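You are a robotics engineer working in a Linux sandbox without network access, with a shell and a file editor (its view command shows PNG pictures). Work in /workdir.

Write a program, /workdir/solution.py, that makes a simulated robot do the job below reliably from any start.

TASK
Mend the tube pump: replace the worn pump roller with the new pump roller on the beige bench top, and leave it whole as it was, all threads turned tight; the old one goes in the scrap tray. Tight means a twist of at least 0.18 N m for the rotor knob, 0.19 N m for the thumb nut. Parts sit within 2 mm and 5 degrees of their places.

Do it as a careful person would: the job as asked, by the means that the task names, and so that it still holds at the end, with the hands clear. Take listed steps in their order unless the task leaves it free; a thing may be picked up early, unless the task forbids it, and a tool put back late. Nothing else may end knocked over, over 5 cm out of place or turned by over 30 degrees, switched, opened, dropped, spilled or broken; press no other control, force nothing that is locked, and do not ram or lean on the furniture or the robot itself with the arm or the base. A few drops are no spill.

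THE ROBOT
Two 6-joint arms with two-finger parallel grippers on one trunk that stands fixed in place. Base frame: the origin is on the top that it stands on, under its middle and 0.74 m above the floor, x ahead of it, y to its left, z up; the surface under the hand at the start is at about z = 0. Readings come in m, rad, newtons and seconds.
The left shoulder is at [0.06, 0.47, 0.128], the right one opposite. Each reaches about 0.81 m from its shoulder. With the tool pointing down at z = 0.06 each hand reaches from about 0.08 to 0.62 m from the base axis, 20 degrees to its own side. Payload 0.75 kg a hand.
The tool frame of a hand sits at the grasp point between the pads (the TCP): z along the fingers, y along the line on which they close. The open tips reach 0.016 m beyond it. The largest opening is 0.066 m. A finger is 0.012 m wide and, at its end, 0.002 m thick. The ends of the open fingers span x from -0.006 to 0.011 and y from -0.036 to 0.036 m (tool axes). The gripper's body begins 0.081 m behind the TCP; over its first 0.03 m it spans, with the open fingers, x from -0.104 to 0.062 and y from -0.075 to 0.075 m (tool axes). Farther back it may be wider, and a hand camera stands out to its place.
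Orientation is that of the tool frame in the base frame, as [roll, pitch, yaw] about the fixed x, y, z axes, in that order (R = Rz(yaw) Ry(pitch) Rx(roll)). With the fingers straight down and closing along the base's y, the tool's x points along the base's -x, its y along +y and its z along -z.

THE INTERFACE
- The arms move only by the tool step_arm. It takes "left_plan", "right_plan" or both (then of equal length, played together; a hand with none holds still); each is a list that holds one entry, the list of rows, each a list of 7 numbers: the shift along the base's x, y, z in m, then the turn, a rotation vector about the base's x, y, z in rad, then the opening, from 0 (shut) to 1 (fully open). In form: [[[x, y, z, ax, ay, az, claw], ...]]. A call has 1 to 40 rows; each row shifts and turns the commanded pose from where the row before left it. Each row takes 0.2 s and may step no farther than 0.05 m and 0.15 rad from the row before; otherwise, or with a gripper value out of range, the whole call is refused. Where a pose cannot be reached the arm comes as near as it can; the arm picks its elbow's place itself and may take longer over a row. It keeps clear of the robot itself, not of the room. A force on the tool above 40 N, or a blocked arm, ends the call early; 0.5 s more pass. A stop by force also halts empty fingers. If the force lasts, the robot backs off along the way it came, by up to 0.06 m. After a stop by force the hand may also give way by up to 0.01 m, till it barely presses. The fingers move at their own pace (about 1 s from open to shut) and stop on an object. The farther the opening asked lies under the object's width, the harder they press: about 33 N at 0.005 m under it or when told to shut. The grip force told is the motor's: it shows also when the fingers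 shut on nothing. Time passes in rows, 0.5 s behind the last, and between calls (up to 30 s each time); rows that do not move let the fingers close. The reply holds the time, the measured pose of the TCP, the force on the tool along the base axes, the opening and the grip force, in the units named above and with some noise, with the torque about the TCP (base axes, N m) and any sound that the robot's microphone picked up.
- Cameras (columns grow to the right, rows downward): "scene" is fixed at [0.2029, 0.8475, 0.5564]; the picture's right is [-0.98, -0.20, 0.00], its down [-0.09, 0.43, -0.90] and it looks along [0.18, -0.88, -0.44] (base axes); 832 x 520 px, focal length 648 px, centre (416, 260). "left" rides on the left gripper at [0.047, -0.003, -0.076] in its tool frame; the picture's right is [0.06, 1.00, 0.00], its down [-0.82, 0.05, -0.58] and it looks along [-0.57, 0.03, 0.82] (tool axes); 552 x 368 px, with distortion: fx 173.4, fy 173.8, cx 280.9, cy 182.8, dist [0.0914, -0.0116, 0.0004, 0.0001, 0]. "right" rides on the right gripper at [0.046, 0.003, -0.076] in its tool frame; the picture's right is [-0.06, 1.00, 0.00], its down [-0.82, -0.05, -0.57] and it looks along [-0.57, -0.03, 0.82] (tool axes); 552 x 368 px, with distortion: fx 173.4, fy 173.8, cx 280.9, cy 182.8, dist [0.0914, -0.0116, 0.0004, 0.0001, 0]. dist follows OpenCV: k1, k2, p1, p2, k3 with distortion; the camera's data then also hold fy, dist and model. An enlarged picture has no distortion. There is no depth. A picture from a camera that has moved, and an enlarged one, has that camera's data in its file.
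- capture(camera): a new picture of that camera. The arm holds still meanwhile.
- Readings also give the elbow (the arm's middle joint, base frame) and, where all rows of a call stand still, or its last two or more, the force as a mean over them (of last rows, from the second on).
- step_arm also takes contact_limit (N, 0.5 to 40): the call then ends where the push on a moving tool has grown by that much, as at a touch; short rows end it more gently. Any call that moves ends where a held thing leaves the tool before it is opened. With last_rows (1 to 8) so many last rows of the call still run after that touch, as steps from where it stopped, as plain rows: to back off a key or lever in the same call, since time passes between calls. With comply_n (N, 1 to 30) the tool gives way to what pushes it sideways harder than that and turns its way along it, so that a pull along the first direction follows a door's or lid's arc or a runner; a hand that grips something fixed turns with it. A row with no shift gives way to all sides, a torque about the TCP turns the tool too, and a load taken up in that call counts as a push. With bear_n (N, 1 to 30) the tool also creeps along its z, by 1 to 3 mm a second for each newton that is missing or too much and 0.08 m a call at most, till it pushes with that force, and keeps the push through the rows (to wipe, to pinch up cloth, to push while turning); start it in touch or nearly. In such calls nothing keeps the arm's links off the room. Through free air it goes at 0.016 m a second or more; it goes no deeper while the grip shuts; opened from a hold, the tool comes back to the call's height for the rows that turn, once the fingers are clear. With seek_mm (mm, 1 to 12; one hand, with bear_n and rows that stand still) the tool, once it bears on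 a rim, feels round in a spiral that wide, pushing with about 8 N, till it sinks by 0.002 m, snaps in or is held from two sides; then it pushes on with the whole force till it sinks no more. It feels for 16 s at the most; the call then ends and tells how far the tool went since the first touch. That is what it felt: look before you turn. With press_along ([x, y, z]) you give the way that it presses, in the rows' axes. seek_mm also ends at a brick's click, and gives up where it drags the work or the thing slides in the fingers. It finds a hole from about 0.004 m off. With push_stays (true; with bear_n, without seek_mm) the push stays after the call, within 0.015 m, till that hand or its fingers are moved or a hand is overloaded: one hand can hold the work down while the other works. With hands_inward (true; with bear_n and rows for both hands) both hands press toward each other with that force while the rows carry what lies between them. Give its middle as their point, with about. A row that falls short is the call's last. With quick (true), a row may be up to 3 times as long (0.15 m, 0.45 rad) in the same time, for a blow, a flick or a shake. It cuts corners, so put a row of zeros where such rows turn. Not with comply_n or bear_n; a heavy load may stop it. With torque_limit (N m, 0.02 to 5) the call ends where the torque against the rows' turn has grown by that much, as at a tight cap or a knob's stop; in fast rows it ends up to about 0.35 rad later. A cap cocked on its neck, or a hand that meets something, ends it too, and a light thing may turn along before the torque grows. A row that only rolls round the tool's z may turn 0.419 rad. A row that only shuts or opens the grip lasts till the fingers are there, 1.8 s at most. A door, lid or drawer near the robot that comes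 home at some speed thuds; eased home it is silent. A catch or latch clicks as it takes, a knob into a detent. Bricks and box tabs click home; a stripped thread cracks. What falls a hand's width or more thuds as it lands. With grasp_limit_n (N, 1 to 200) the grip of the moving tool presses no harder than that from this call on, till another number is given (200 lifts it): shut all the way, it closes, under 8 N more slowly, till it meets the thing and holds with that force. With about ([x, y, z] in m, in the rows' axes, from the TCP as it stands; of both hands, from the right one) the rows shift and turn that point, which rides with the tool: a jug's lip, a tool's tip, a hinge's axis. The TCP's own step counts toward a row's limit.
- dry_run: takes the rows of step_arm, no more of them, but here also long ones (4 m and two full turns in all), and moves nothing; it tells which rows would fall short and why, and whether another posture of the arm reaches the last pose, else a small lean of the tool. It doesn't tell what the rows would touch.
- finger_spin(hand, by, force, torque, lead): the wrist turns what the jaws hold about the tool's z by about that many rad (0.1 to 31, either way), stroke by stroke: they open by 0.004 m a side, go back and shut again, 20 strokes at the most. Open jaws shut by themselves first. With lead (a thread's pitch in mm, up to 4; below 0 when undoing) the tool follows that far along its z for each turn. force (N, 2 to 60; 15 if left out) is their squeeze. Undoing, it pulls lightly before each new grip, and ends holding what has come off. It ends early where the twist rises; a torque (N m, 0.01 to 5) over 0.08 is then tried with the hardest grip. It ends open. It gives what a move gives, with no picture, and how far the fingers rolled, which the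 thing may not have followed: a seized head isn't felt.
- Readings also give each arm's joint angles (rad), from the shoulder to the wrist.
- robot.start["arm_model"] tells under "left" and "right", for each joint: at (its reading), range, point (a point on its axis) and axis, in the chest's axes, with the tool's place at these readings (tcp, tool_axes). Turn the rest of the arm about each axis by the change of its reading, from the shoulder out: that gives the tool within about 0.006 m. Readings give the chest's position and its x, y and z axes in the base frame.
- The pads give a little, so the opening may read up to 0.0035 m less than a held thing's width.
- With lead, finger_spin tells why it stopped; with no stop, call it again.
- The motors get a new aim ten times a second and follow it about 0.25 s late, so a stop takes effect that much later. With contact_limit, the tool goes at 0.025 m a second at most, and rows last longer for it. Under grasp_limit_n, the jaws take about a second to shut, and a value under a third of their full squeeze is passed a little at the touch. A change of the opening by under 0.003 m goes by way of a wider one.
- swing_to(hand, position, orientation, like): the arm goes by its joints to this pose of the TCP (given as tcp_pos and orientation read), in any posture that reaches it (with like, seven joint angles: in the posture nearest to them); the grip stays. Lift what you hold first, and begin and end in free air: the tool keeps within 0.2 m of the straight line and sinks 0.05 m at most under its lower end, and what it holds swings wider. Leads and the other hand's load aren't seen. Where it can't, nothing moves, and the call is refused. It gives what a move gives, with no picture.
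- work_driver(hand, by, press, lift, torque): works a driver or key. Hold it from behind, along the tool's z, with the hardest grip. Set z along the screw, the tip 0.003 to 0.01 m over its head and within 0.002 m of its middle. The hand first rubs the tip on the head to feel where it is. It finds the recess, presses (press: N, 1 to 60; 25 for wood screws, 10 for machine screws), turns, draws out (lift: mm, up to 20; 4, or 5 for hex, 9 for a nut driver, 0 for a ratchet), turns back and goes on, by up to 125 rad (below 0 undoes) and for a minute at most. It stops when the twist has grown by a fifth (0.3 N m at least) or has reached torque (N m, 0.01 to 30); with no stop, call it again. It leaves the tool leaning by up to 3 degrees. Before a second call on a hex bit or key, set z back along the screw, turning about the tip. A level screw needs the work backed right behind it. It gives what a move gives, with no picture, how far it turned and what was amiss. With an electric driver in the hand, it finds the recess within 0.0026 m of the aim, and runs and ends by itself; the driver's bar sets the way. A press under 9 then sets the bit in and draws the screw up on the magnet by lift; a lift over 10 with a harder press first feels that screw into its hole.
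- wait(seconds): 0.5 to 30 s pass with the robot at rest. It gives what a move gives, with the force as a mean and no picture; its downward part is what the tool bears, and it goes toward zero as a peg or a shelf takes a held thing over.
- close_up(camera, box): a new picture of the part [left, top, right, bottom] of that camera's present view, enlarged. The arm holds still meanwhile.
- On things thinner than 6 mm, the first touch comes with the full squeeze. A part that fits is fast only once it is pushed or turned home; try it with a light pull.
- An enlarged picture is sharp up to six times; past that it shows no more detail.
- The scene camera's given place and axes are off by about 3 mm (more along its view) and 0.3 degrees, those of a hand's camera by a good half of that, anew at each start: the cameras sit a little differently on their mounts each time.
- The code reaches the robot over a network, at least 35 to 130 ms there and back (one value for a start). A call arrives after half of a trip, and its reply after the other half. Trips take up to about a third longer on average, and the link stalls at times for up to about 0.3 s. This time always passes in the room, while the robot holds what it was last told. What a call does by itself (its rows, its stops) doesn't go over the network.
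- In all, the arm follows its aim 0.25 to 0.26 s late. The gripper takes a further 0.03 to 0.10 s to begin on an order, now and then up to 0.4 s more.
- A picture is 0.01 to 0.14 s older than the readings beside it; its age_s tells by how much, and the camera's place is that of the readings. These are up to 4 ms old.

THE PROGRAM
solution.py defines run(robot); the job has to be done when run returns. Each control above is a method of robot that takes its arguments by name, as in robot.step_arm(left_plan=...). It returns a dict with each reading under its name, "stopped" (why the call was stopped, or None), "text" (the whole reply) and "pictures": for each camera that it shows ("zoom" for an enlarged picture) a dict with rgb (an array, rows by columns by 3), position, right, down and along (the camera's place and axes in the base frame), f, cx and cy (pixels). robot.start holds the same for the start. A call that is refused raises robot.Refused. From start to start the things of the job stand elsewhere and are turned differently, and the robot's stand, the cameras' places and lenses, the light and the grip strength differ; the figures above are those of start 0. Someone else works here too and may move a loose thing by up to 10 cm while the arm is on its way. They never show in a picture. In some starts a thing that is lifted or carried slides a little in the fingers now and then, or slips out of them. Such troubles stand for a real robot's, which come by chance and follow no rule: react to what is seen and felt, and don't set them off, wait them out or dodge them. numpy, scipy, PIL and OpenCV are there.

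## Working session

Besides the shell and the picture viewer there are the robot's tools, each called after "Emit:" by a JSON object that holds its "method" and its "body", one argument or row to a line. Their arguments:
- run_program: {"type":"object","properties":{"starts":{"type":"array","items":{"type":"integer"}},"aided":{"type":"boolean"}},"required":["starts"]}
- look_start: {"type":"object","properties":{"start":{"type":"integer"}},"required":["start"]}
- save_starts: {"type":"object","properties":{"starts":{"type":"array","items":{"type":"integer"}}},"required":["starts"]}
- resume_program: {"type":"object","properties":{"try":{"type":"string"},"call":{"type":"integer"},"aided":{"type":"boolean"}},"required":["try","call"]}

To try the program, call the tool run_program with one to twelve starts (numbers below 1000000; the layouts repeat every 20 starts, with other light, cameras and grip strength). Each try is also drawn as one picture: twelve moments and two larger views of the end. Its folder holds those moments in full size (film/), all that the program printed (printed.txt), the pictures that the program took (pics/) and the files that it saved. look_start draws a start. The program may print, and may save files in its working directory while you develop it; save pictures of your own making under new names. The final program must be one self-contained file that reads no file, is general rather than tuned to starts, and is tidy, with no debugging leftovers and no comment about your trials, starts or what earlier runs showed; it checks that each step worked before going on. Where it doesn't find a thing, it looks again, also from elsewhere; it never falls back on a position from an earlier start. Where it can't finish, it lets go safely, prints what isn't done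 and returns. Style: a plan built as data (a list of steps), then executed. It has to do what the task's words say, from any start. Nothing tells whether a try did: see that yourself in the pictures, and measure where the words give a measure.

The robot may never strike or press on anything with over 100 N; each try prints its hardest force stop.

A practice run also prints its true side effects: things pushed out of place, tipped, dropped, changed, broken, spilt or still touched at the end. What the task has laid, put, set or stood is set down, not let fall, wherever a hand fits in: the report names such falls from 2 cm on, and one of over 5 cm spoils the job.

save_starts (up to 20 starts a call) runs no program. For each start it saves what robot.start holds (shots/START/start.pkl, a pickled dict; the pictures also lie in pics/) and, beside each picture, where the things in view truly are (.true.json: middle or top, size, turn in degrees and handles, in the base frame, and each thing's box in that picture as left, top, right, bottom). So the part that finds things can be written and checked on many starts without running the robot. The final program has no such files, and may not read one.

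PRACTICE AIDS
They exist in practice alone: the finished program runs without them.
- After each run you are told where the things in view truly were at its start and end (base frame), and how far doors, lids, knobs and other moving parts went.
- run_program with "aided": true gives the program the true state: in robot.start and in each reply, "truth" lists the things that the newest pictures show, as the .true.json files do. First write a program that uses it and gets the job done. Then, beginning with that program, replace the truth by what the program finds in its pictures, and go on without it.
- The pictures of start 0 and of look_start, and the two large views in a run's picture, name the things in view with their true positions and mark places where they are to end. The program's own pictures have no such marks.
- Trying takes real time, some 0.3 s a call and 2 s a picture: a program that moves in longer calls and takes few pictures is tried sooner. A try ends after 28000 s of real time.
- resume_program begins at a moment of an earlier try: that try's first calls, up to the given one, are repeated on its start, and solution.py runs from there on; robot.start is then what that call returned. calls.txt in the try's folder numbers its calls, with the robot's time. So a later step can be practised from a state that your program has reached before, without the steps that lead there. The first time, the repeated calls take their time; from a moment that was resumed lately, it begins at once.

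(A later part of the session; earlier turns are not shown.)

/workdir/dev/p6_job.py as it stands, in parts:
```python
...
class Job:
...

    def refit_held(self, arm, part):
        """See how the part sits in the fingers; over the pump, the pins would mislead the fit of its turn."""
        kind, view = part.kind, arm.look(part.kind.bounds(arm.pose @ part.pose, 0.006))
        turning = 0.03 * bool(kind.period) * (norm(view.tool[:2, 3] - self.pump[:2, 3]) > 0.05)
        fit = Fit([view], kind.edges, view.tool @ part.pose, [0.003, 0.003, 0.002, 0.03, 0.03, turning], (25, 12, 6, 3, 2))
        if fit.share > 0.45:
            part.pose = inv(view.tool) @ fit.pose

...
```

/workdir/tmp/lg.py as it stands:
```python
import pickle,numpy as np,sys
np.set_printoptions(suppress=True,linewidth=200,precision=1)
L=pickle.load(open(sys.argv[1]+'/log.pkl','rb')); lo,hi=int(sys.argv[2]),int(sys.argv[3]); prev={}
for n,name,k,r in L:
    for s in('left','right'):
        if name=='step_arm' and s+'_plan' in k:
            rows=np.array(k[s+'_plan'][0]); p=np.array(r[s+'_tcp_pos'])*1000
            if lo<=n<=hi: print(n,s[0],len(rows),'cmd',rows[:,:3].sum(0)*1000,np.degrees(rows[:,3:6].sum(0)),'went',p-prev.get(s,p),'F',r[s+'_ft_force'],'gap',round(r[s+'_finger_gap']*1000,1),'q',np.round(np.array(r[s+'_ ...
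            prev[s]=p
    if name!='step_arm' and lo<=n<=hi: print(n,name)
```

```bash
cd /workdir
for s in 1 5 11; do echo "#### $s"; grep -E "=====|Trouble|lower|nip_up|check_seated [0-9]|refit_held|sight 0\.[0-6]|  !" runs/017_start$s/trace.txt | cut -c1-120 | sed -e 's/^ *//' -e 's/\[[0-9]*-[0-9]* t[0-9]*\] //' -e 's/refit_held/rh/' -e 's/ moved//' -e 's/, /,/g' | awk '/=====/{printf "\n"} {printf "%s; ", $0}'; done | cut -c1-900
```

```text
#### 1

===== look_round; 
===== take_off left nut; v16 rh 0.89/72 [-0.1,-0.5,0.7] [-0.3,-0.7,0.0]; v18 rh 0.91/75 [0.0,-0.1,0.2] [-0.2,0.0,-0.0]; lower(left left nut) -0.0006 F[-1.0,2.0,11.0] gap 22.6; 
===== take_off right nut; unscrew(right right nut) RAISED Trouble the fingers missed the right nut F[-4.0,2.0,-0.0] gap 0.1; pick(right nut) RAISED Trouble the fingers missed the right nut; Trouble: the fingers missed the right nut; 
===== look_round; 
===== take_off right nut; v38 rh 0.88/91 [-0.3,-1.0,2.1] [2.9,1.8,0.0]; v40 rh 0.84/83 [0.1,-0.2,-0.1] [-0.1,-0.1,-0.0]; lower(right right nut) 0.0004 F[-1.0,-2.0,6.0] gap 24.5; 
===== take_off guard; v43 rh 0.58/95 [-0.0,0.8,-0.1] [0.4,0.4,-0.0]; v45 rh 0.95/156 [-0.3,-0.1,-0.1] [-0.3,-0.7,-0.3]; lower(right guard) -0.0018 F[-2.0,-1.0,7.0] gap 40.2; 
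===== take_off knob; v48 rh 0.68/70 [0.9,-2.1,4.5] [0.4,0.6,-0.1]; v50 rh 0.67/68 [-0.1,-0.1,-0.2] [0.7,0.7,0.0]; lower(right knob) -0.0005 F[-1.0,-3.0,14.0] gap 26.4; 
===== take_off disc; v53 rh 0.62/104 [-0.1,0.2,0.2] [0.9,0.4,-0.0]; v55 rh 0.91/154 [0.0,0.1,-0.3] [0.2,-0.0,-0.2]; lower(right disc) 0.0010 F[-0.0,-5.0,14.0] gap 20.3; v56 sight 0.69/151 [-3.4,0.9,1.7] [0.0,0.5,0.2]; v56 sight 0.69/151 [-3.0,1.7,1.7] [0.1,0.5,0.2]; v56 sight 0.69/151 [1.7,3.0,1.7] [0.5,-0.1,0.0]; v56 sight 0.69/151 [2.5,2.5,1.7] [0.4,-0.2,0.1]; 
===== scrap worn roller; v58 rh 1.00/78 [-0.1,-0.6,0.4] [-0.6,0.5,-0.0]; v60 rh 1.00/78 [0.0,-0.0,-0.1] [-0.1,-0.1,0.0]; lower(right worn roller) -0.0005 F[0.0,-2.0,10.0] gap 16.9; 
===== put_on new roller; v64 rh 0.99/79 [0.3,0.1,0.8] [0.1,-0.3,-0.0]; v66 rh 0.40/34 [1.8,-1.6,7.2] [-2.7,-1.7,-0.1]; v68 rh 0.70/56 [0.1,-0.0,0.4] [0.2,-0.1,0.0]; lower(right new roller) 0.0004 F[0.0,0.0,7.0] gap 16.9; v69 check_seated 0.91/48 [-0.4,-0.1,0.8] [-0.0,0.1,-0.0]; 
===== put_on disc; v72 rh 0.87/156 [0.9,-3.3,-0.2] [1.0,0.3,-2.6]; v74 rh 0.63/107 [-0.0,-0.1,0.2] [-0.2,0.0,0.0]; v76 rh 0.73/124 [-0.0,0.1,-0.1] [0.1,0.1,0.0]; lower(right disc) -0.0001 F[-1.0,-1.0,6.0] gap 20.1; v77 check_seated 0.52/102 [0.4,-0.2,1.0] [0.4,0.0,0.0]; 
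===== put_on knob; v80 rh 0.71/70 [-0.1,-0.0,-0.6] [0.4,-0.1,-0.0]; v82 rh 0.65/64 [-0.3,0.3,0.4] [0.7,0.5,0.0]; v84 rh 0.70/69 [0.2,-0.1,-1.8] [0.3,0.2,0.0]; lower(right knob) 0.0064 F[2.0,6.0,7.0] gap 26.6; v85 check_seated 0.95/63 [-0.4,0.2,-0.6] [-0.0,-0.0,-0.0]; 
===== tighten knob; ! 477 None right hand out of reach,approached as far as the arm can: row 16 (row 16: the arm is stretched; short by ; ! 516 stopped in row 21 (right hand): the torque grew by the amount asked; the commanded pose is now the measured one; nip_up(right knob) True F[-2.0,-4.0,-2.0] gap 26.2; v87 check_seated 0.96/78 [0.1,-0.5,0.3] [0.0,-0.0,-0.0]; 
===== put_on guard; v90 rh 0.92/151 [-0.3,0.1,0.4] [0.4,-0.5,-0.1]; v92 rh 0.66/108 [-0.1,0.0,0.0] [0.2,0.0,-0.0]; v94 rh 0.57/94 [0.0,0.0,0.0] [-0.0,0.0,0.0]; lower(right guard) 0.0009 F[0.0,2.0,7.0] gap 40.0; v95 check_seated 0.51/176 [-0.1,0.2,-0.1] [-0.2,-0.0,0.0]; 
===== put_on left nut; v98 rh 0.94/76 [-0.4,-0.2,-0.2] [0.2,-0.6,-0.0]; v100 rh 0.67/54 [-0.0,-0.1,0.2] [-0.4,0.1,0.0]; v102 rh 0.90/72 [-0.4,-0.1,-0.3] [0.1,0.4,0.0]; lower(left left nut) 0.0053 F[-2.0,3.0,6.0] gap 22.0; v104 rh 0.47/40 [2.6,0.5,1.8] [0.6,-2.2,0.0]; lower(left left nut) 0.0070 F[1.0,-2.0,7.0] gap 21.9; v106 rh 0.35/34 [5.8,3.3,2.7] [4.3,-7.4,-0.0]; lower(left left nut) 0.0059 F[-1.0,2.0,4.0] gap 21.7; v108 rh 0.43/39 [2.5,3.8,3.2] [6.1,-2.7,-0.1]; lower(left left nut) 0.0054 F[3.0,-4.0,6.0] gap 21.4; v109 check_seated 0.97/68 [0.2,0.0,-0.4] [0.1,-0.1,0.0]; 
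===== tighten left nut; ! 747 stopped in row 17 (left hand): the torque grew by the amount asked; the commanded pose is now the measured one ; nip_up(left left nut) True F[-4.0,3.0,-0.0] gap 22.5; v111 check_seated 0.81/73 [-0.5,0.1,-0.0] [0.0,0.2,0.0]; 
===== put_on right nut; v114 rh 0.91/77 [-0.0,0.2,0.1] [0.5,-0.1,-0.0]; v116 rh 0.48/41 [-0.3,1.6,5.1] [-0.8,-2.2,-0.0]; v118 rh 0.83/71 [-0.3,0.5,-5.0] [4.0,3.0,0.0]; lower(right right nut) 0.0059 F[6.0,7.0,7.0] gap 22.4; v119 check_seated 0.95/70 [-0.1,0.2,-1.1] [0.2,0.1,0.0]; 
===== tighten right nut; ! 842 stopped in row 20 (right hand): the torque grew by the amount asked; the commanded pose is now the measured one; nip_up(right right nut) True F[1.0,-2.0,2.0] gap 22.8; v121 check_seated 0.90/80 [0.2,-0.5,-0.2] [-0.2,-0.1,0.0]; #### 5

===== look_round; 
===== take_off left nut; v16 rh 0.94/85 [-1.0,-1.0,-0.5] [1.1,-0.4,0.0]; v18 rh 0.90/81 [-0.0,-0.1,-0.0] [0.0,0.0,-0.0]; lower(left left nut) -0.0009 F[0.0,1.0,8.0] gap 23.1; 
===== take_off right nut; v21 rh 0.91/77 [-0.7,-0.6,-0.2] [0.3,-0.4,0.0]; v23 rh 0.87/74 [-0.2,-0.2,-0.3] [0.1,0.1,0.0]; lower(left right nut) 0.0007 F[0.0,-0.0,6.0] gap 22.4; 
===== take_off guard; v26 rh 0.58/98 [-0.3,0.0,0.3] [0.9,-0.3,-0.0]; v28 rh 0.83/141 [-0.0,-0.1,-0.2] [-1.2,-0.3,-0.6]; lower(left guard) 0.0004 F[-3.0,1.0,16.0] gap 41.3; 
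===== take_off knob; v31 rh 0.71/67 [-1.2,-1.4,-1.1] [0.6,-0.5,0.0]; v33 rh 0.73/70 [-1.1,-0.9,-0.4] [0.0,-0.2,-0.0]; lower(left knob) 0.0021 F[-4.0,3.0,13.0] gap 25.8; v34 sight 0.66/81 [-0.0,0.1,0.8] [0.0,0.0,0.0]; v34 sight 0.64/79 [-1.2,-1.4,0.8] [0.0,-0.0,0.0]; 
===== take_off disc; v36 rh 0.64/108 [-0.2,-0.0,0.7] [-1.1,-0.2,-0.0]; v38 rh 0.85/143 [0.1,-0.2,-0.5] [2.2,0.4,-0.4]; lower(left disc) 0.0032 F[-1.0,0.0,11.0] gap 21.0; v39 sight 0.67/143 [8.8,0.6,2.9] [0.4,-0.0,-20.4]; v39 sight 0.65/144 [-1.8,1.8,2.9] [0.2,0.3,-0.4]; v39 sight 0.68/146 [-1.3,2.2,2.9] [0.4,0.1,19.3]; v39 sight 0.68/148 [1.3,2.2,2.9] [0.3,-0.1,5.9]; v39 sight 0.67/147 [1.8,1.8,2.9] [0.4,-0.1,-8.0]; v39 sight 0.65/144 [2.2,1.3,2.9] [0.3,-0.2,-1.8]; v39 sight 0.66/144 [2.4,0.7,2.9] [0.2,-0.3,-0.3]; 
===== scrap worn roller; v41 rh 1.00/78 [-0.1,-0.1,0.2] [-0.1,0.7,-0.0]; v43 rh 1.00/75 [0.1,-0.0,-0.2] [0.1,-0.2,0.0]; lower(right worn roller) -0.0007 F[1.0,-1.0,8.0] gap 16.8; 
===== put_on new roller; v47 rh 0.94/75 [0.4,-0.5,0.8] [-0.2,-0.3,-0.0]; v49 rh 0.33/27 [4.3,-3.6,11.6] [-2.6,-2.6,-0.1]; v51 rh 0.74/59 [-0.1,0.3,-4.2] [1.0,0.6,0.2]; lower(left new roller) 0.0012 F[-4.0,9.0,12.0] gap 17.0; v52 check_seated 0.95/58 [0.1,0.2,0.4] [-0.0,-0.1,0.0]; 
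===== put_on disc; v55 rh 0.84/139 [-0.1,-0.5,0.8] [-2.1,-0.4,-0.4]; v57 rh 0.83/141 [-0.0,-0.1,-0.7] [2.7,0.5,-0.0]; v59 rh 0.72/119 [0.0,-0.0,-0.1] [0.1,0.1,0.0]; lower(left disc) 0.0106 F[-1.0,3.0,11.0] gap 21.0; v61 rh 0.60/100 [0.0,-0.2,0.1] [-1.1,-0.0,0.0]; lower(left disc) 0.0001 F[-2.0,7.0,10.0] gap 21.0; v62 check_seated 0.49/94 [-0.3,-0.0,0.1] [-0.2,0.1,0.0]; 
===== put_on knob; v65 rh 0.67/64 [0.1,-0.1,0.2] [0.2,-0.2,-0.0]; v67 rh 0.65/61 [0.2,0.1,0.4] [0.0,0.1,-0.0]; v69 rh 0.66/62 [0.0,0.2,0.1] [0.4,-0.2,-0.0]; lower(left knob) 0.0064 F[1.0,-4.0,6.0] gap 25.9; v70 check_seated 0.93/79 [0.0,0.4,-0.8] [-0.0,0.0,-0.0]; 
===== tighten knob; ! 496 stopped in row 21 (left hand): the torque grew by the amount asked; the commanded pose is now the measured one ; nip_up(left knob) True F[-1.0,0.0,1.0] gap 26.3; v72 check_seated 1.00/62 [-0.3,-0.2,0.1] [0.0,-0.0,0.0]; 
===== put_on guard; v74 sight 0.22/35 [13.0,11.1,-0.2] [0.0,-0.0,0.2]; v74 sight 0.06/12 [7.2,-3.9,-0.2] [-0.0,-0.0,12.8]; v74 sight 0.09/19 [-2.8,-2.6,-0.0] [0.0,0.0,0.2]; v74 sight 0.10/21 [1.2,1.4,-0.1] [-0.0,-0.0,2.1]; v74 sight 0.06/13 [-5.6,-1.1,-0.0] [0.0,0.0,-7.0]; v74 sight 0.22/35 [-13.0,-11.0,-0.2] [-0.0,0.0,0.2]; v75 rh 0.86/142 [-0.3,0.0,0.3] [0.4,-0.3,-0.2]; v77 rh 0.54/88 [-0.6,0.3,0.2] [0.5,-0.9,0.0]; v79 rh 0.57/93 [0.1,0.0,-0.1] [-0.4,0.0,0.0]; lower(left guard) -0.0006 F[2.0,2.0,9.0] gap 41.3; v80 check_seated 0.51/162 [0.6,0.2,-0.3] [-0.3,-0.3,0.0]; 
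===== put_on left nut; v83 rh 0.88/75 [0.7,0.7,-0.3] [0.6,-0.4,-0.0]; v85 rh 0.87/73 [-0.0,0.0,-0.1] [0.3,-0.0,-0.0]; v87 rh 0.85/71 [0.0,0.0,0.1] [0.0,0.0,0.0]; lower(left left nut) 0.0051 F[-0.0,4.0,6.0] gap 22.4; v88 check_seated 0.93/88 [0.1,0.4,-1.0] [0.2,0.0,-0.0]; 
===== tighten left nut; ! 634 stopped in row 21 (left hand): the torque grew by the amount asked; the commanded pose is now the measured one ; nip_up(left left nut) True F[-2.0,6.0,6.0] gap 24.1; v90 check_seated 0.96/70 [-0.2,-0.4,-0.1] [-0.3,0.3,0.0]; 
===== put_on right nut; v93 rh 0.85/71 [1.0,0.7,-0.0] [0.2,-0.2,0.0]; v95 rh 0.85/69 [0.0,0.0,0.0] [-0.1,-0.2,-0.0]; v97 rh 0.87/72 [-0.0,0.1,0.1] [0.2,0.1,-0.0]; lower(left right nut) 0.0053 F[1.0,1.0,8.0] gap 22.5; v98 check_seated 0.87/78 [0.1,0.3,-0.7] [0.2,-0.1,0.0]; 
===== tighten right nut; ! 735 stopped in row 19 (left hand): the torque grew by the amount asked; the commanded pose is now the measured one ; nip_up(left right nut) True F[-2.0,5.0,2.0] gap 24.2; v100 check_seated 0.94/66 [-0.4,-0.2,-0.0] [0.0,0.4,-0.0]; #### 11

===== look_round; 
===== take_off left nut; v16 rh 0.93/81 [-0.6,-0.4,-0.5] [0.2,-1.1,-0.0]; v18 rh 0.89/78 [-0.0,-0.0,0.0] [-0.3,-0.0,-0.0]; lower(left left nut) -0.0009 F[-2.0,-0.0,8.0] gap 22.9; 
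===== take_off right nut; v21 rh 0.85/77 [0.6,-1.4,5.0] [0.2,1.7,0.0]; v23 rh 0.85/77 [0.1,-0.1,0.0] [-0.0,0.1,-0.0]; lower(right right nut) -0.0001 F[-1.0,-2.0,6.0] gap 22.8; 
===== take_off guard; v26 rh 0.57/96 [0.3,-0.2,0.3] [0.9,0.6,-0.0]; v28 rh 0.92/152 [-0.5,-0.0,-0.1] [-0.6,-0.8,-0.1]; lower(left guard) -0.0014 F[0.0,1.0,6.0] gap 41.3; 
===== take_off knob; v31 rh 0.64/61 [-0.0,-0.1,-1.2] [0.1,-0.6,0.0]; v33 rh 0.66/64 [-0.2,-0.0,-0.2] [0.2,-0.3,0.0]; lower(left knob) 0.0008 F[-1.0,4.0,16.0] gap 25.9; 
===== take_off disc; v36 rh 0.54/95 [-0.1,-0.2,2.1] [7.1,0.6,0.0]; v38 rh 0.81/128 [-0.0,-0.6,-2.4] [-7.1,-0.5,0.1]; lower(left disc) 0.0019 F[1.0,2.0,16.0] gap 21.2; v39 sight 0.67/147 [5.7,-2.9,2.3] [0.1,-0.1,-18.4]; v39 sight 0.65/145 [-2.2,1.8,2.4] [0.2,0.1,0.3]; v39 sight 0.65/144 [-1.7,2.3,2.4] [0.2,0.1,2.1]; v39 sight 0.68/153 [-1.0,2.6,2.4] [0.2,0.0,6.5]; v39 sight 0.69/151 [-0.3,2.8,2.4] [0.2,0.0,-7.5]; v39 sight 0.69/153 [1.2,2.6,2.4] [0.2,-0.2,7.5]; v39 sight 0.68/150 [1.8,2.2,2.3] [0.2,-0.1,-7.0]; v39 sight 0.66/144 [2.3,1.7,2.3] [0.3,-0.1,-20.6]; v39 sight 0.66/145 [2.6,1.0,2.4] [0.0,-0.2,0.3]; 
===== scrap worn roller; v41 rh 0.88/70 [0.0,-0.1,0.6] [-0.4,0.1,0.0]; v43 rh 1.00/80 [0.0,0.0,-0.1] [-0.1,-0.1,0.0]; lower(right worn roller) 0.0002 F[-1.0,-1.0,8.0] gap 17.0; 
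===== put_on new roller; v47 rh 0.95/74 [-0.3,0.7,-0.1] [0.4,0.2,-0.0]; v49 rh 0.60/46 [-0.5,0.7,2.4] [1.0,0.8,-0.0]; v51 rh 0.70/53 [0.5,-0.7,-2.2] [-0.6,-0.6,0.0]; lower(left new roller) 0.0011 F[-3.0,1.0,6.0] gap 17.0; v52 check_seated 0.92/58 [-0.3,-0.1,0.8] [-0.1,-0.0,0.0]; 
===== put_on disc; v55 rh 0.83/139 [-0.2,-0.3,0.1] [-2.1,-0.2,0.9]; v57 rh 0.78/132 [-0.0,-0.1,-0.6] [2.6,0.1,0.0]; v59 rh 0.63/106 [-0.0,0.2,-0.0] [1.7,0.9,0.0]; lower(left disc) 0.0004 F[-0.0,-0.0,9.0] gap 20.4; v60 check_seated 0.48/77 [-0.2,0.0,0.2] [0.0,0.0,-0.0]; 
===== put_on knob; v62 sight 0.00/0 [0.0,0.0,0.0] [-0.0,-0.0,0.0]; pick(knob) RAISED Trouble the knob is not where it was; Trouble: the knob is not where it was; 
===== look_round; v79 sight 0.26/46 [18.8,22.1,-0.1] [-0.0,-0.0,0.1]; v79 sight 0.07/11 [-2.2,0.8,0.0] [0.0,-0.0,7.9]; v79 sight 0.06/11 [0.9,-8.5,-0.0] [-0.0,-0.0,2.2]; v79 sight 0.05/8 [6.2,-8.7,-0.0] [-0.0,-0.0,-0.1]; v79 sight 0.05/8 [-4.6,-11.9,-0.1] [-0.0,0.0,-1.1]; v79 sight 0.26/46 [-18.8,-22.1,-0.1] [0.0,0.0,0.1]; v79 sight 0.01/1 [-1.4,-5.8,0.0] [-0.0,0.0,-0.1]; v79 sight 0.19/14 [-0.1,4.9,0.0] [-0.0,-0.0,6.9]; v79 sight 0.07/5 [0.2,6.5,0.0] [-0.0,0.0,-8.2]; v79 sight 0.07/4 [-12.9,8.8,0.1] [-0.0,-0.0,4.0]; v79 sight 0.04/3 [-1.7,9.7,0.1] [-0.0,0.0,-1.0]; v79 sight 0.47/28 [1.0,23.5,0.2] [-0.0,-0.0,7.1]; v79 sight 0.44/25 [1.9,23.3,0.2] [-0.0,0.1,-14.3]; v79 sight 0.03/2 [-0.1,5.5,0.0] [-0.0,-0.0,0.5]; v79 sight 0.02/1 [2.3,8.6,0.1] [0.0,0.0,-0.6]; 
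===== put_on knob; v83 rh 0.67/66 [-0.1,-0.1,0.2] [0.2,-0.3,-0.0]; v85 rh 0.68/67 [0.5,-0.1,0.7] [-0.1,-0.7,-0.0]; v87 rh 0.62/61 [-0.0,0.1,-0.2] [0.1,-0.4,-0.0]; lower(left knob) 0.0053 F[1.0,-1.0,6.0] gap 26.4; v88 check_seated 0.97/65 [0.5,0.2,-0.6] [-0.0,0.0,-0.0]; 
===== tighten knob; ! 534 stopped in row 21 (left hand): the torque grew by the amount asked; the commanded pose is now the measured one ; nip_up(left knob) True F[-1.0,2.0,5.0] gap 26.0; v90 check_seated 1.00/66 [-0.5,-0.1,0.7] [-0.0,-0.0,0.0]; 
===== put_on guard; v93 rh 0.88/144 [-0.2,-0.1,-0.5] [0.0,0.1,-0.2]; v95 rh 0.60/99 [-0.6,0.2,0.2] [1.1,-0.9,0.0]; v97 rh 0.64/105 [0.3,0.1,-0.1] [-0.2,0.5,0.0]; lower(left guard) 0.0000 F[2.0,-4.0,7.0] gap 41.1; v98 check_seated 0.44/138 [0.9,-0.0,-2.0] [-2.6,0.0,0.0]; 
===== put_on left nut; v101 rh 0.88/72 [-0.7,0.9,-0.1] [0.5,1.8,0.0]; v103 rh 0.88/72 [-0.0,0.0,-0.0] [0.1,0.1,0.0]; v105 rh 0.91/75 [0.0,-0.0,-0.0] [-0.0,-0.0,-0.0]; lower(left left nut) 0.0058 F[-3.0,5.0,8.0] gap 22.4; v106 check_seated 0.99/72 [0.2,-0.0,-1.3] [0.3,-0.1,0.0]; 
===== tighten left nut; ! 659 stopped in row 21 (left hand): the torque grew by the amount asked; the commanded pose is now the measured one ; nip_up(left left nut) True F[-3.0,4.0,0.0] gap 24.0; v108 check_seated 0.83/71 [-0.6,-0.0,-0.1] [0.0,0.6,-0.0]; 
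===== put_on right nut; v111 rh 0.93/78 [0.3,-0.2,-0.3] [0.5,0.1,-0.0]; v113 rh 0.82/69 [0.1,-0.1,-0.3] [-0.1,0.3,0.0]; v115 rh 0.86/74 [-0.0,0.0,0.1] [0.0,-0.1,-0.0]; lower(right right nut) 0.0054 F[-1.0,-1.0,6.0] gap 22.1; v116 check_seated 0.99/67 [-0.2,-0.1,-0.8] [0.0,0.3,0.0]; 
===== tighten right nut; ! 756 stopped in row 21 (right hand): the torque grew by the amount asked; the commanded pose is now the measured one; nip_up(right right nut) True F[1.0,1.0,4.0] gap 22.8; v118 check_seated 0.96/68 [0.3,-0.3,0.2] [-0.3,-0.3,0.0]; 
```

```bash
cd /workdir; grep -n -E "=====|unscrew|best_grip" runs/017_start13/trace.txt | head -8 | cut -c1-200; python3 tmp/lg.py runs/017_start13 98 135 | cut -c1-190; python3 - <<'E'
import pickle,numpy as np,glob
s=pickle.load(open(sorted(glob.glob('/workdir/shots/*/start.pkl'))[0],'rb'))
for side in('left','right'):
    m=s['arm_model'][side]; print(side,np.round(m['axis'],4).tolist(),np.round(m['tool_axes'],4).tolist(),m['point'],m['tcp'])
E
```

```text
1:===== look_round
9:===== take_off left nut
10:[34-34 t48] best_grip(left nut) 0.1240 left [0.0, 0.0, 38.0] tilt [0.0, 0.0] yaw -120.0
21:[39-83 t132] unscrew(left left nut) [-0.4, -1.4, 39.3] tilt [-0.4, 0.2] yaw 14.8 F[-1.0, 1.0, -2.0] gap 23.5
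32:===== take_off right nut
33:[102-102 t153] best_grip(right nut) 0.4370 right [0.0, 0.0, 38.0] tilt [0.0, 0.0] yaw -60.0
36:[108-120 t183] unscrew(right right nut) RAISED Trouble the fingers missed the right nut F[-1.0, 9.0, 8.0] gap 0.0
98 l 1 cmd [ 0.2  0.3 -2. ] [ 0.1 -0.  -0.2] went [0.1 0.  0. ] F [-0.5, 2.0, 7.5] gap 22.7 q [1.3, 0.3, 1.83, 0.01, 0.98, 0.02] 
99 l 1 cmd [0. 0. 1.] [0. 0. 0.] went [ 0.  -0.2  0. ] F [0.0, 2.6, 7.8] gap 22.7 q [1.3, 0.3, 1.83, 0.01, 0.98, 0.02] 
100 l 1 cmd [0. 0. 0.] [0. 0. 0.] went [-0.2  1.  -3. ] F [-0.7, -0.4, 0.7] gap 45.9 q [1.3, 0.3, 1.83, 0.01, 0.98, 0.01] 
101 l 5 cmd [-0.4  0.2 45.4] [ 0.   0.1 -0. ] went [-1.3  5.3 33.2] F [0.1, -0.2, -2.2] gap 45.9 q [1.3, 0.25, 1.79, 0.01, 1.1, 0.01] 
102 close_up
103 l 19 cmd [-16.2 262.1 251.8] [-0.6  0.6 74.8] went [-14.1 251.1 266.1] F [1.2, -0.1, 1.3] gap 45.9 q [0.99, -0.59, 1.73, -0.02, 1.96, 1.0] 
104 r 16 cmd [ 165.5  351.9 -147.6] [-1.9 -1.1 32. ] went [ 168.   349.5 -156.7] F [-1.9, -4.4, -2.0] gap 37.0 q [1.07, 0.76, 0.58, 0.0, 1.81, 0.48] 
105 close_up
106 r 1 cmd [-2.  -0.5 -1.1] [ 0.7 -0.5  0. ] went [ -2.6   2.1 -12.1] F [2.1, 5.4, 1.7] gap 37.0 q [1.08, 0.76, 0.61, 0.0, 1.78, 0.49] 
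107 r 1 cmd [ 0.  -2.5 10.9] [ 1.4 -0.7  0.1] went [-1.1 -1.8  9.8] F [2.3, 4.9, 2.3] gap 37.0 q [1.08, 0.72, 0.66, 0.0, 1.75, 0.48] 
108 r 3 cmd [  1.4  -0.9 -22.3] [-0.1  0.1 -0.3] went [ -0.6  -2.4 -20.9] F [1.8, 5.5, 0.8] gap 37.0 q [1.07, 0.68, 0.79, 0.0, 1.65, 0.48] 
109 r 6 cmd [0. 0. 0.] [   3.7    4.5 -135.4] went [ 1.9 -2.4 12.7] F [-2.2, -3.6, -1.3] gap 37.0 q [1.08, 0.68, 0.74, -0.03, 1.7, 2.85] 
110 r 1 cmd [ -0.2   4.1 -16.6] [0.7 1.4 0. ] went [ -2.6   4.7 -14.2] F [0.9, 0.9, 0.3] gap 37.0 q [1.08, 0.69, 0.79, -0.0, 1.65, 2.85] 
111 r 1 cmd [ 2.4 -0.6 -2.4] [-0.   0.6 -0.1] went [ 2.5 -1.6 -3.2] F [-0.2, 1.5, 0.5] gap 37.0 q [1.07, 0.69, 0.8, 0.01, 1.64, 2.85] 
112 r 1 cmd [-0.1  1.   0.8] [0.3 0.  0.4] went [-0.8  0.3 -1.6] F [-1.3, -1.0, 0.9] gap 37.0 q [1.07, 0.69, 0.8, 0.01, 1.64, 2.84] 
113 r 1 cmd [0.7 0.7 2.4] [ 0.2 -0.2 -0. ] went [0.8 1.6 3.4] F [-2.2, -4.1, -0.9] gap 37.0 q [1.07, 0.7, 0.77, 0.01, 1.65, 2.84] 
114 r 1 cmd [0. 0. 0.] [0. 0. 0.] went [-0.5  0.2  0.2] F [-2.2, -3.7, -0.6] gap 24.0 q [1.07, 0.7, 0.77, 0.01, 1.65, 2.84] 
115 r 14 cmd [0.  0.  0.9] [  2.  -17.6 325.8] went [ 1.1 -0.3 -0.7] F [-2.4, -0.3, 2.6] gap 22.9 q [1.06, 0.72, 0.74, 0.02, 1.68, -2.85] 
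116 r 1 cmd [0. 0. 0.] [0. 0. 0.] went [ 0.6 -0.1  0.4] F [-0.9, -1.0, 0.9] gap 36.6 q [1.06, 0.72, 0.74, 0.02, 1.68, -2.85] 
117 r 14 cmd [0. 0. 0.] [  -2.    17.6 -326. ] went [-31.5  18.8   0.9] F [-7.1, 4.2, -2.6] gap 35.6 q [1.13, 0.71, 0.75, 0.04, 1.66, 2.81] 
118 r 2 cmd [ 29.9 -19.7  -0.8] [-1.3 -1.4  0. ] went [-1.2 -0.2  0.4] F [-11.3, 11.5, 6.8] gap 34.5 q [1.13, 0.7, 0.76, 0.03, 1.65, 2.79] 
119 r 2 cmd [-31.   19.5   1.2] [0. 0. 0.] went [-0.8  0.3 -0.3] F [-5.8, 8.9, -1.0] gap 35.8 q [1.14, 0.7, 0.76, 0.01, 1.66, 2.83] 
120 r 1 cmd [0. 0. 0.] [0. 0. 0.] went [14.2 -6.6  0. ] F [-1.0, 8.7, 7.5] gap 0.0 q [1.12, 0.71, 0.75, -0.01, 1.66, 2.86] 
121 r 1 cmd [0. 0. 0.] [0. 0. 0.] went [-13.    7.1  -1.4] F [-3.7, 1.5, 1.3] gap 28.3 q [1.14, 0.71, 0.76, 0.01, 1.65, 2.86] 
left [[0.0, 0.0, -1.0], [0.867, 0.4983, 0.0], [0.0, 0.0, 0.0], [0.867, 0.4983, 0.0], [-0.478, 0.8318, -0.2823], [0.8669, 0.4984, 0.0006], [0.0071, -0.0136, 0.9999]] [[-1.0, 0.0042, 0.0064], [0.0043, 0.9999, 0.0136], [-0.0063, 0.0136, -0.9999]] [[0.06, 0.47, -0.048], [0.06, 0.47, 0.0], [0.06, 0.47, 0.0], [0.1241, 0.3584, 0.2775], [0.2197, 0.1921, 0.3339], [0.2675, 0.1089, 0.3622], [0.2668, 0.1103, 0.2574]] [0.2662, 0.1116, 0.1625]
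right [[0.0, 0.0, 1.0], [-0.8714, 0.4906, 0.0], [0.0, 0.0, 0.0], [-0.8714, 0.4906, 0.0], [0.4629, 0.8222, 0.3313], [-0.8716, 0.4903, 0.0012], [-0.0083, -0.0124, -0.9999]] [[-1.0, -0.0039, 0.0076], [-0.0039, 0.9999, -0.0123], [-0.0076, -0.0124, -0.9999]] [[0.06, -0.47, -0.048], [0.06, -0.47, 0.0], [0.06, -0.47, 0.0], [0.137, -0.3332, 0.2625], [0.2296, -0.1688, 0.3288], [0.2759, -0.0866, 0.3619], [0.275, -0.0879, 0.2572]] [0.2743, -0.0891, 0.1622]
```

```bash
cd /workdir; cat > solution.py <<'E'
import numpy as np
np.set_printoptions(suppress=True, linewidth=200, precision=3)
def run(robot):
    def J(r,s): return np.array(r[s+'_joint angles'])[[0,1,3,4,5,6]]
    def step(s,d,n):
        return robot.step_arm(**{s+'_plan':[[[*(np.array(d,float)/n).tolist(),1.0]]*n]})
    def rolls(s,tag):
        r=step(s,[0,0,0,0,0,0],1); q0=J(r,s); p0=np.array(r[s+'_tcp_pos']); print(tag,s,q0,p0,r[s+'_orientation'])
        w=1 if s=='left' else -1
        out=[]
        for goal in (-2.8,-1.4,0,1.4,2.8,1.4,0,-1.4,-2.8,q0[5]):
            a=(goal-J(r,s)[5])*w; r=step(s,[0,0,0,0,0,a],int(abs(a)/.4)+1)
            print('  ',round(J(r,s)[5],2),((J(r,s)-q0)[:5]*1000).round(0),((np.array(r[s+'_tcp_pos'])-p0)*1000).round(1))
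    for s,y in (('right',-1),('left',1)):
        p=np.array(robot.start[s+'_tcp_pos'])
        if s=='right':
            print(robot.dry_run(right_plan=[[[0.01,0,0,0,0,0,1]]])['text'][:600]); step('left',[-.1,.2,0,0,0,0],8)
        else: step('right',[-.15,-.25,0.08,0,0,0],10); step('left',[.1,-.2,0,0,0,0],8)
        goal=np.array([.31,y*.0,.24])+(0,y*.01,0)
        step(s,[*(goal-p),0,0,0],6); rolls(s,'plain')
        r=robot.swing_to(hand=s,position=goal.tolist(),orientation=[np.pi,0,np.pi]); print(r['text'][:100], r['t'])
        rolls(s,'swung')
E
```

```text
(no output)
```

Emit:
{"method": "run_program", "body": {
  "starts": [13],
  "aided": true
}}

```text
start 13: the program crashed; ended at 20 s after 15 calls; force stops 0; side effects: none; picture: runs/019_start13/film.png
truly, at the start (base frame, m): pump roller middle [0.282, 0.227, 0.011], turned 60.0 degrees; pump roller middle [0.329, 0.066, 0.087], turned -90.0 degrees; rotor disc middle [0.32, 0.05, 0.105], turned -90.0 degrees; pump guard middle [0.32, 0.05, 0.124], turned -90.0 degrees; rotor knob middle [0.32, 0.05, 0.122], turned -90.0 degrees; thumb nut middle [0.32, 0.1, 0.134], turned -90.0 degrees; thumb nut middle [0.32, 0.0, 0.134], turned -90.0 degrees; worn pump roller middle [0.302, 0.05, 0.087], turned -90.0 degrees; pump scrap top [0.25, -0.159, 0.004], turned -90.0 degrees; pump drive middle [0.32, 0.05, 0.06], turned -90.0 degrees; scrap tray middle [0.25, -0.159, 0.014], turned -90.0 degrees; leaflet middle [0.551, 0.106, 0.133], turned -88.0 degrees
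truly, at the end (base frame, m): pump roller middle [0.282, 0.227, 0.011], turned 60.0 degrees; pump roller middle [0.329, 0.066, 0.087], turned -90.0 degrees; rotor disc middle [0.32, 0.05, 0.105], turned -90.0 degrees; pump guard middle [0.32, 0.05, 0.124], turned -90.0 degrees; rotor knob middle [0.32, 0.05, 0.122], turned -90.0 degrees; thumb nut middle [0.32, 0.1, 0.134], turned -90.0 degrees; thumb nut middle [0.32, 0.0, 0.134], turned -90.0 degrees; worn pump roller middle [0.302, 0.05, 0.087], turned -90.0 degrees; pump scrap top [0.25, -0.159, 0.004], turned -90.0 degrees; pump drive middle [0.32, 0.05, 0.06], turned -90.0 degrees; scrap tray middle [0.25, -0.159, 0.014], turned -90.0 degrees; leaflet middle [0.551, 0.106, 0.133], turned -88.0 degrees; pinion middle [0.28, -0.41, 0.011], turned -88.0 degrees
right hand would fall short: row 1 (row 1: joint 5 at its end (1 is at the shoulder); short by 0.007 m and 0.0 rad; no clear posture reaches the last pose from here; it does with the tool turned by [0.524, 0.0, 0.0] rad about the base axes)
plain right [ 1.082  0.808  0.199 -0.002  2.128  1.075] [ 0.302 -0.017  0.252] [3.137, 0.005, -3.136]
   -0.15 [-10. -24.  72.  23. -27.] [ 0.5 -1.7 -5.5]
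   -1.02 [-14. -16.  56.  21.  -6.] [ 0.6 -4.5 -5.8]
   -0.01 [-14. -66. 201.  21. -95.] [  1.9  -1.5 -18. ]
   1.4 [  -7. -105.  274.   -5. -142.] [  3.2  -2.9 -18.4]
   2.8 [  0. -63. 148. -21. -60.] [ 1.3 -5.1 -5.9]
   1.41 [   0. -106.  276.   -3. -142.] [ -0.2  -1.4 -17.6]
   0.01 [ -10. -110.  236.   21. -110.] [-1.  -4.9 -5. ]
   -1.4 [-12. -24.  72.  14.  -9.] [ 0.7 -5.7 -5.7]
   -2.81 [ -3. -26. 117. -12. -34.] [  1.9  -4.2 -16.2]
   1.07 [  -9. -113.  288.    2. -149.] [  2.4  -3.4 -18.1]
Traceback (most recent call last):
  File "solution.py", line 21, in run
    r=robot.swing_to(hand=s,position=goal.tolist(),orientation=[np.pi,0,np.pi]); print(r['text'][:100], r['t'])
Refused: it found no way there; nothing moved
```

```bash
cd /workdir; cat > solution.py <<'E'
import numpy as np
np.set_printoptions(suppress=True, linewidth=200, precision=3)
def run(robot):
    def J(r,s): return np.array(r[s+'_joint angles'])[[0,1,3,4,5,6]]
    def step(s,d,n):
        r=robot.step_arm(**{s+'_plan':[[[*(np.array(d,float)/n).tolist(),1.0]]*n]})
        if 'reach' in r['text']: print('REACH')
        return r
    def rolls(s,tag):
        r=step(s,[0,0,0,0,0,0],1); q0=J(r,s); p0=np.array(r[s+'_tcp_pos']); print(tag,s,q0,p0,r[s+'_orientation'])
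        for goal in (-2.8,-1.4,0,1.4,2.8,0,q0[5]):
            a=(goal-J(r,s)[5])*(1 if s=='right' else -1)*-1; r=step(s,[0,0,0,0,0,a],int(abs(a)/.4)+1)
            print('  ',round(J(r,s)[5],2),((J(r,s)-q0)[:5]*1000).round(0),((np.array(r[s+'_tcp_pos'])-p0)*1000).round(1))
    for s,y in (('right',-1),('left',1)):
        p=np.array(robot.start[s+'_tcp_pos'])
        if s=='left': step('right',[-.1,-.2,0.08,0,0,0],10)
        goal=np.array([.22,y*.12,.2]) if s=='right' else np.array([.24,.12,.22])
        if s=='right': goal=np.array([.3,-.06,.2])
        step(s,[*(goal-p),0,0,0],6); rolls(s,'plain')
        try:
            r=robot.swing_to(hand=s,position=goal.tolist(),orientation=[np.pi,0,np.pi]); print(r['text'][:100], r['t'])
            rolls(s,'swung')
        except robot.Refused as e: print(e)
E
```

```text
(no output)
```

Emit:
{"method": "run_program", "body": {
  "starts": [13],
  "aided": true
}}

```text
start 13: the program ran to its end; ended at 56 s after 37 calls; force stops 0; side effects: none; picture: runs/020_start13/film.png
truly, at the start (base frame, m): pump roller middle [0.282, 0.227, 0.011], turned 60.0 degrees; pump roller middle [0.329, 0.066, 0.087], turned -90.0 degrees; rotor disc middle [0.32, 0.05, 0.105], turned -90.0 degrees; pump guard middle [0.32, 0.05, 0.124], turned -90.0 degrees; rotor knob middle [0.32, 0.05, 0.122], turned -90.0 degrees; thumb nut middle [0.32, 0.1, 0.134], turned -90.0 degrees; thumb nut middle [0.32, 0.0, 0.134], turned -90.0 degrees; worn pump roller middle [0.302, 0.05, 0.087], turned -90.0 degrees; pump scrap top [0.25, -0.159, 0.004], turned -90.0 degrees; pump drive middle [0.32, 0.05, 0.06], turned -90.0 degrees; scrap tray middle [0.25, -0.159, 0.014], turned -90.0 degrees; leaflet middle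 [0.551, 0.106, 0.133], turned -88.0 degrees
truly, at the end (base frame, m): pump roller middle [0.282, 0.227, 0.011], turned 60.0 degrees; pump roller middle [0.329, 0.034, 0.087], turned -90.0 degrees; pump roller middle [0.329, 0.066, 0.087], turned -90.0 degrees; rotor disc middle [0.32, 0.05, 0.105], turned -90.0 degrees; pump guard middle [0.32, 0.05, 0.124], turned -90.0 degrees; rotor knob middle [0.32, 0.05, 0.122], turned -90.0 degrees; thumb nut middle [0.32, 0.1, 0.134], turned -90.0 degrees; thumb nut middle [0.32, 0.0, 0.134], turned -90.0 degrees; worn pump roller middle [0.302, 0.05, 0.087], turned -90.0 degrees; pump scrap top [0.25, -0.159, 0.004], turned -90.0 degrees; pump drive middle [0.32, 0.05, 0.06], turned -90.0 degrees; scrap tray middle [0.25, -0.159, 0.014], turned -90.0 degrees; pinion middle [0.28, -0.41, 0.011], turned -88.0 degrees; leaflet middle [0.551, 0.106, 0.133], turned -88.0 degrees; clamp finger middle [0.4, -0.45, 0.018], turned -96.0 degrees
plain right [1.045 0.426 1.093 0.    1.637 1.04 ] [ 0.298 -0.059  0.192] [-3.128, -0.007, -3.137]
   -2.79 [ -1.   9. -44. -12.  56.] [ 1.9 -4.1  9.6]
   -1.42 [ -5.   9. -49.   7.  63.] [ 0.1 -3.2 10.6]
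   -0.0 [-10.   9. -20.  19.  23.] [ 1.2 -0.9  1.7]
   1.41 [-5.  0. -2. -3.  5.] [ 2.5 -2.1  1.1]
   2.8 [  2.   0. -21. -19.  35.] [ 1.4 -4.3  6.9]
   0.01 [-7. -4. -4. 16. 18.] [-0.4 -2.5  3.1]
   1.03 [-7. -4.  0.  2.  4.] [ 2.4 -2.1  1.9]
t: 14.4
left_tcp_pos: [0.2813, 0.2146, 0.311]
left_orientation: [3.129, -0.007, 3.138]
left_ft_force 14.4
swung right [1.038 0.422 1.093 0.002 1.641 1.035] [ 0.3   -0.061  0.194] [-3.129, -0.007, -3.138]
   -2.79 [ 0.  4.  0. -2.  0.] [-0.1  0.  -0.9]
   -1.41 [ 2.  4. -2. -4.  0.] [ 0.4  0.5 -1.1]
   0.0 [ 2.  4.  3. -4. -2.] [-0.1  0.1 -2.3]
   1.4 [2. 4. 1. 0. 0.] [-0.4  0.3 -2.4]
   2.8 [ 2.  6.  1. -2.  0.] [-0.4  0.1 -2.3]
   0.01 [ 2.  6. -2.  0.  3.] [-0.5  0.6 -1.4]
   1.02 [ 2.  6. -2.  0.  3.] [-0.7  0.6 -1.4]
plain left [ 1.093  0.113  1.443 -0.003  1.593  1.089] [0.24  0.122 0.224] [3.135, 0.0, 3.138]
   -2.79 [ 1.  7.  2.  3. -5.] [-0.2 -0.9 -3.5]
   -1.41 [ 1.  7.  2.  1. -3.] [-0.2 -1.  -3.9]
   0.0 [ 1.  7.  7.  3. -8.] [-0.4 -1.  -5.3]
   1.4 [  3.   7.   7.   1. -10.] [-0.4 -1.2 -5.4]
   2.8 [ 3.  7.  7.  0. -8.] [-0.5 -0.6 -5.4]
   0.02 [ 3.  9.  7.  5. -5.] [-1.4 -1.2 -5.6]
   1.07 [ 3.  9.  7.  5. -5.] [-1.3 -1.1 -5.5]
t: 43.6
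left_tcp_pos: [0.2399, 0.1197, 0.2172]
left_orientation: [3.135, -0.004, 3.135]
left_ft_forc 43.6
swung left [1.096 0.122 1.456 0.002 1.573 1.089] [0.24  0.12  0.217] [3.135, -0.006, 3.135]
   -2.79 [0. 0. 3. 0. 0.] [-0.2  0.5 -1.4]
   -1.41 [ 0.  2.  3. -4.  0.] [ 0.3  0.5 -1.9]
   -0.0 [ 0.  4.  3. -2.  3.] [-0.2  0.5 -2.5]
   1.4 [ 0.  4.  3. -2.  3.] [-0.1  0.5 -2.5]
   2.8 [0. 4. 3. 0. 1.] [-0.1  0.3 -2.5]
   0.02 [ 0.  4.  3. -4.  5.] [-0.1  1.  -2.6]
   1.07 [0. 4. 3. 0. 3.] [-0.4  0.7 -2.5]
```

```bash
cd /workdir
awk '/===== put_on left nut/,/===== put_on right nut/' runs/017_start1/trace.txt | cut -c1-150 | head -48; grep -h -A0 "turn .* 0.05 " runs/017_start{1,5,11}/trace.txt | awk '{printf "%s ", $8} END{print ""}'
```

```text
===== put_on left nut
[582-582 t798] best_grip(left nut) 0.4278 left [0.0, 0.0, 38.0] tilt [0.0, 0.0] yaw 15.0
[582-582 t798] best_grip(left nut) 0.4278 left [0.0, 0.0, 38.0] tilt [0.0, 0.0] yaw 15.0
      v96 sight 0.95/89 moved [1.0, 1.6, -0.0] [-0.0, -0.0, 0.0]
[584-585 t807] sight(left left nut) True F[-2.0, 1.0, -2.0] gap 45.3
      v97 sight 0.84/89 moved [0.2, 0.6, -0.2] [0.0, -0.1, 0.0]
[586-587 t809] sight(left left nut) True F[-0.0, 0.0, 1.0] gap 45.3
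      v98 refit_held 0.94/76 moved [-0.4, -0.2, -0.2] [0.2, -0.6, -0.0]
[582-593 t815] pick(left nut) left
      v99 fit_pump 0.84/198 moved [1.0, 1.0, 0.2] [0.1, -0.0, 0.1]
      v100 refit_held 0.67/54 moved [-0.0, -0.1, 0.2] [-0.4, 0.1, 0.0]
      v101 fit_pump 0.72/194 moved [0.9, 0.4, 0.2] [0.1, -0.2, 0.1]
      v102 refit_held 0.90/72 moved [-0.4, -0.1, -0.3] [0.1, 0.4, 0.0]
[606-613 t833] lower(left left nut) 0.0053 F[-2.0, 3.0, 6.0] gap 22.0
    turn left 5.69 True turns 6.10 twist 0.02 at [2.6, -0.4, 3.1] F[-2.0, 1.0, 3.0] gap 22.0
[615-618 t840] comes_up(left) True F[-2.0, 3.0, -2.0] gap 21.9
      v103 fit_pump 0.63/179 moved [-0.1, -0.1, -0.1] [0.0, -0.1, -0.1]
      v104 refit_held 0.47/40 moved [2.6, 0.5, 1.8] [0.6, -2.2, 0.0]
[629-637 t865] lower(left left nut) 0.0070 F[1.0, -2.0, 7.0] gap 21.9
    turn left 5.71 True turns 6.09 twist -0.00 at [-2.5, 0.2, 3.8] F[-2.0, 2.0, -0.0] gap 21.9
[639-642 t872] comes_up(left) True F[-2.0, 4.0, -1.0] gap 21.9
      v105 fit_pump 0.73/190 moved [0.1, 0.1, -0.1] [0.1, -0.0, -0.0]
      v106 refit_held 0.35/34 moved [5.8, 3.3, 2.7] [4.3, -7.4, -0.0]
[653-664 t900] lower(left left nut) 0.0059 F[-1.0, 2.0, 4.0] gap 21.7
    turn left 5.71 True turns 6.09 twist 0.04 at [-0.2, 0.3, 1.5] F[-1.0, 1.0, 5.0] gap 21.4
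[666-671 t909] comes_up(left) True F[-2.0, 4.0, -1.0] gap 21.4
      v107 fit_pump 0.73/193 moved [-0.0, -0.0, -0.1] [0.0, -0.0, 0.0]
      v108 refit_held 0.43/39 moved [2.5, 3.8, 3.2] [6.1, -2.7, -0.1]
[682-691 t935] lower(left left nut) 0.0054 F[3.0, -4.0, 6.0] gap 21.4
    turn left 5.70 True turns 6.10 twist 0.02 at [-1.6, -0.7, 0.7] F[0.0, -2.0, -4.0] gap 21.5
[693-697 t942] comes_up(left) False F[3.0, -6.0, 6.0] gap 21.5
[593-697 t942] insert(left left nut)  F[3.0, -6.0, 6.0] gap 21.5
      v109 fit_pump 0.55/164 moved [-0.5, 0.4, 0.3] [0.0, 0.0, -0.3]
      v109 check_seated 0.97/68 moved [0.2, 0.0, -0.4] [0.1, -0.1, 0.0]
[700-701 t946] check_seated(left left nut)  F[-3.0, 4.0, -2.0] gap 36.3
STATE put_on_left_nut call 701
===== tighten left nut
[701-701 t946] best_grip(left nut) 0.3276 left [0.0, 0.0, 38.0] tilt [0.0, 0.0] yaw -105.0
      v110 fit_pump 0.68/215 moved [-0.6, -1.0, -0.3] [-0.0, 0.2, 0.0]
    turn left 5.70 True turns 5.19 twist 0.04 at [0.2, 0.6, 7.5] F[3.0, -4.0, -1.0] gap 24.9
    turn left 5.69 True turns 4.29 twist 0.03 at [-1.3, -0.4, 8.6] F[2.0, -2.0, 3.0] gap 25.1
    turn left 5.69 True turns 3.38 twist 0.00 at [0.0, 0.4, 5.6] F[-0.0, -1.0, 0.0] gap 24.8
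    turn left 5.70 True turns 2.48 twist 0.05 at [-0.7, -0.4, 1.0] F[1.0, -1.0, -2.0] gap 23.1
    turn left 5.70 True turns 1.57 twist 0.01 at [0.5, 0.6, 3.0] F[1.0, -1.0, -1.0] gap 24.3
    turn left 5.69 True turns 0.67 twist 0.04 at [0.3, 0.3, 2.4] F[2.0, -3.0, -1.0] gap 24.5
   ! 747 stopped in row 17 (left hand): the torque grew by the amount asked; the commanded pose is now the measured one stopped in row 17 (left hand):
    turn left 5.70 False turns 0.19 twist -0.12 at [-0.8, -0.3, -1.4] F[2.0, -3.0, 6.0] gap 23.0
    turn left 0.05 True turns 0.19 twist 0.19 at [-1.2, -0.5, -1.3] F[-3.0, 4.0, -1.0] gap 22.6
0.05  0.08 0.13 0.19 0.17 0.19 0.24 0.26 0.32 0.37 0.39  0.05  0.19 0.15 0.24 0.26 0.30 0.32 0.40  0.05  0.09 0.14 0.11 0.21 0.21 0.24 0.29 0.27 0.34 0.42  0.05  0.19 0.20 0.25 0.24 0.30 0.31 0.39  0.05  0.05  0.14 0.19 0.15 0.21 0.23 0.28 0.32 0.34 0.36  0.13 0.12 0.23 0.23 0.21 0.30 0.30 0.30 0.39 0.41  0.05  0.19 0.24 0.29 0.33 0.35 0.35  0.05  0.05  0.12 0.16 0.18 0.22 0.21 0.26 0.33 0.31 0.37  0.05  0.14 0.18 0.16 0.18 0.22 0.30 0.30 0.35 0.35 
```

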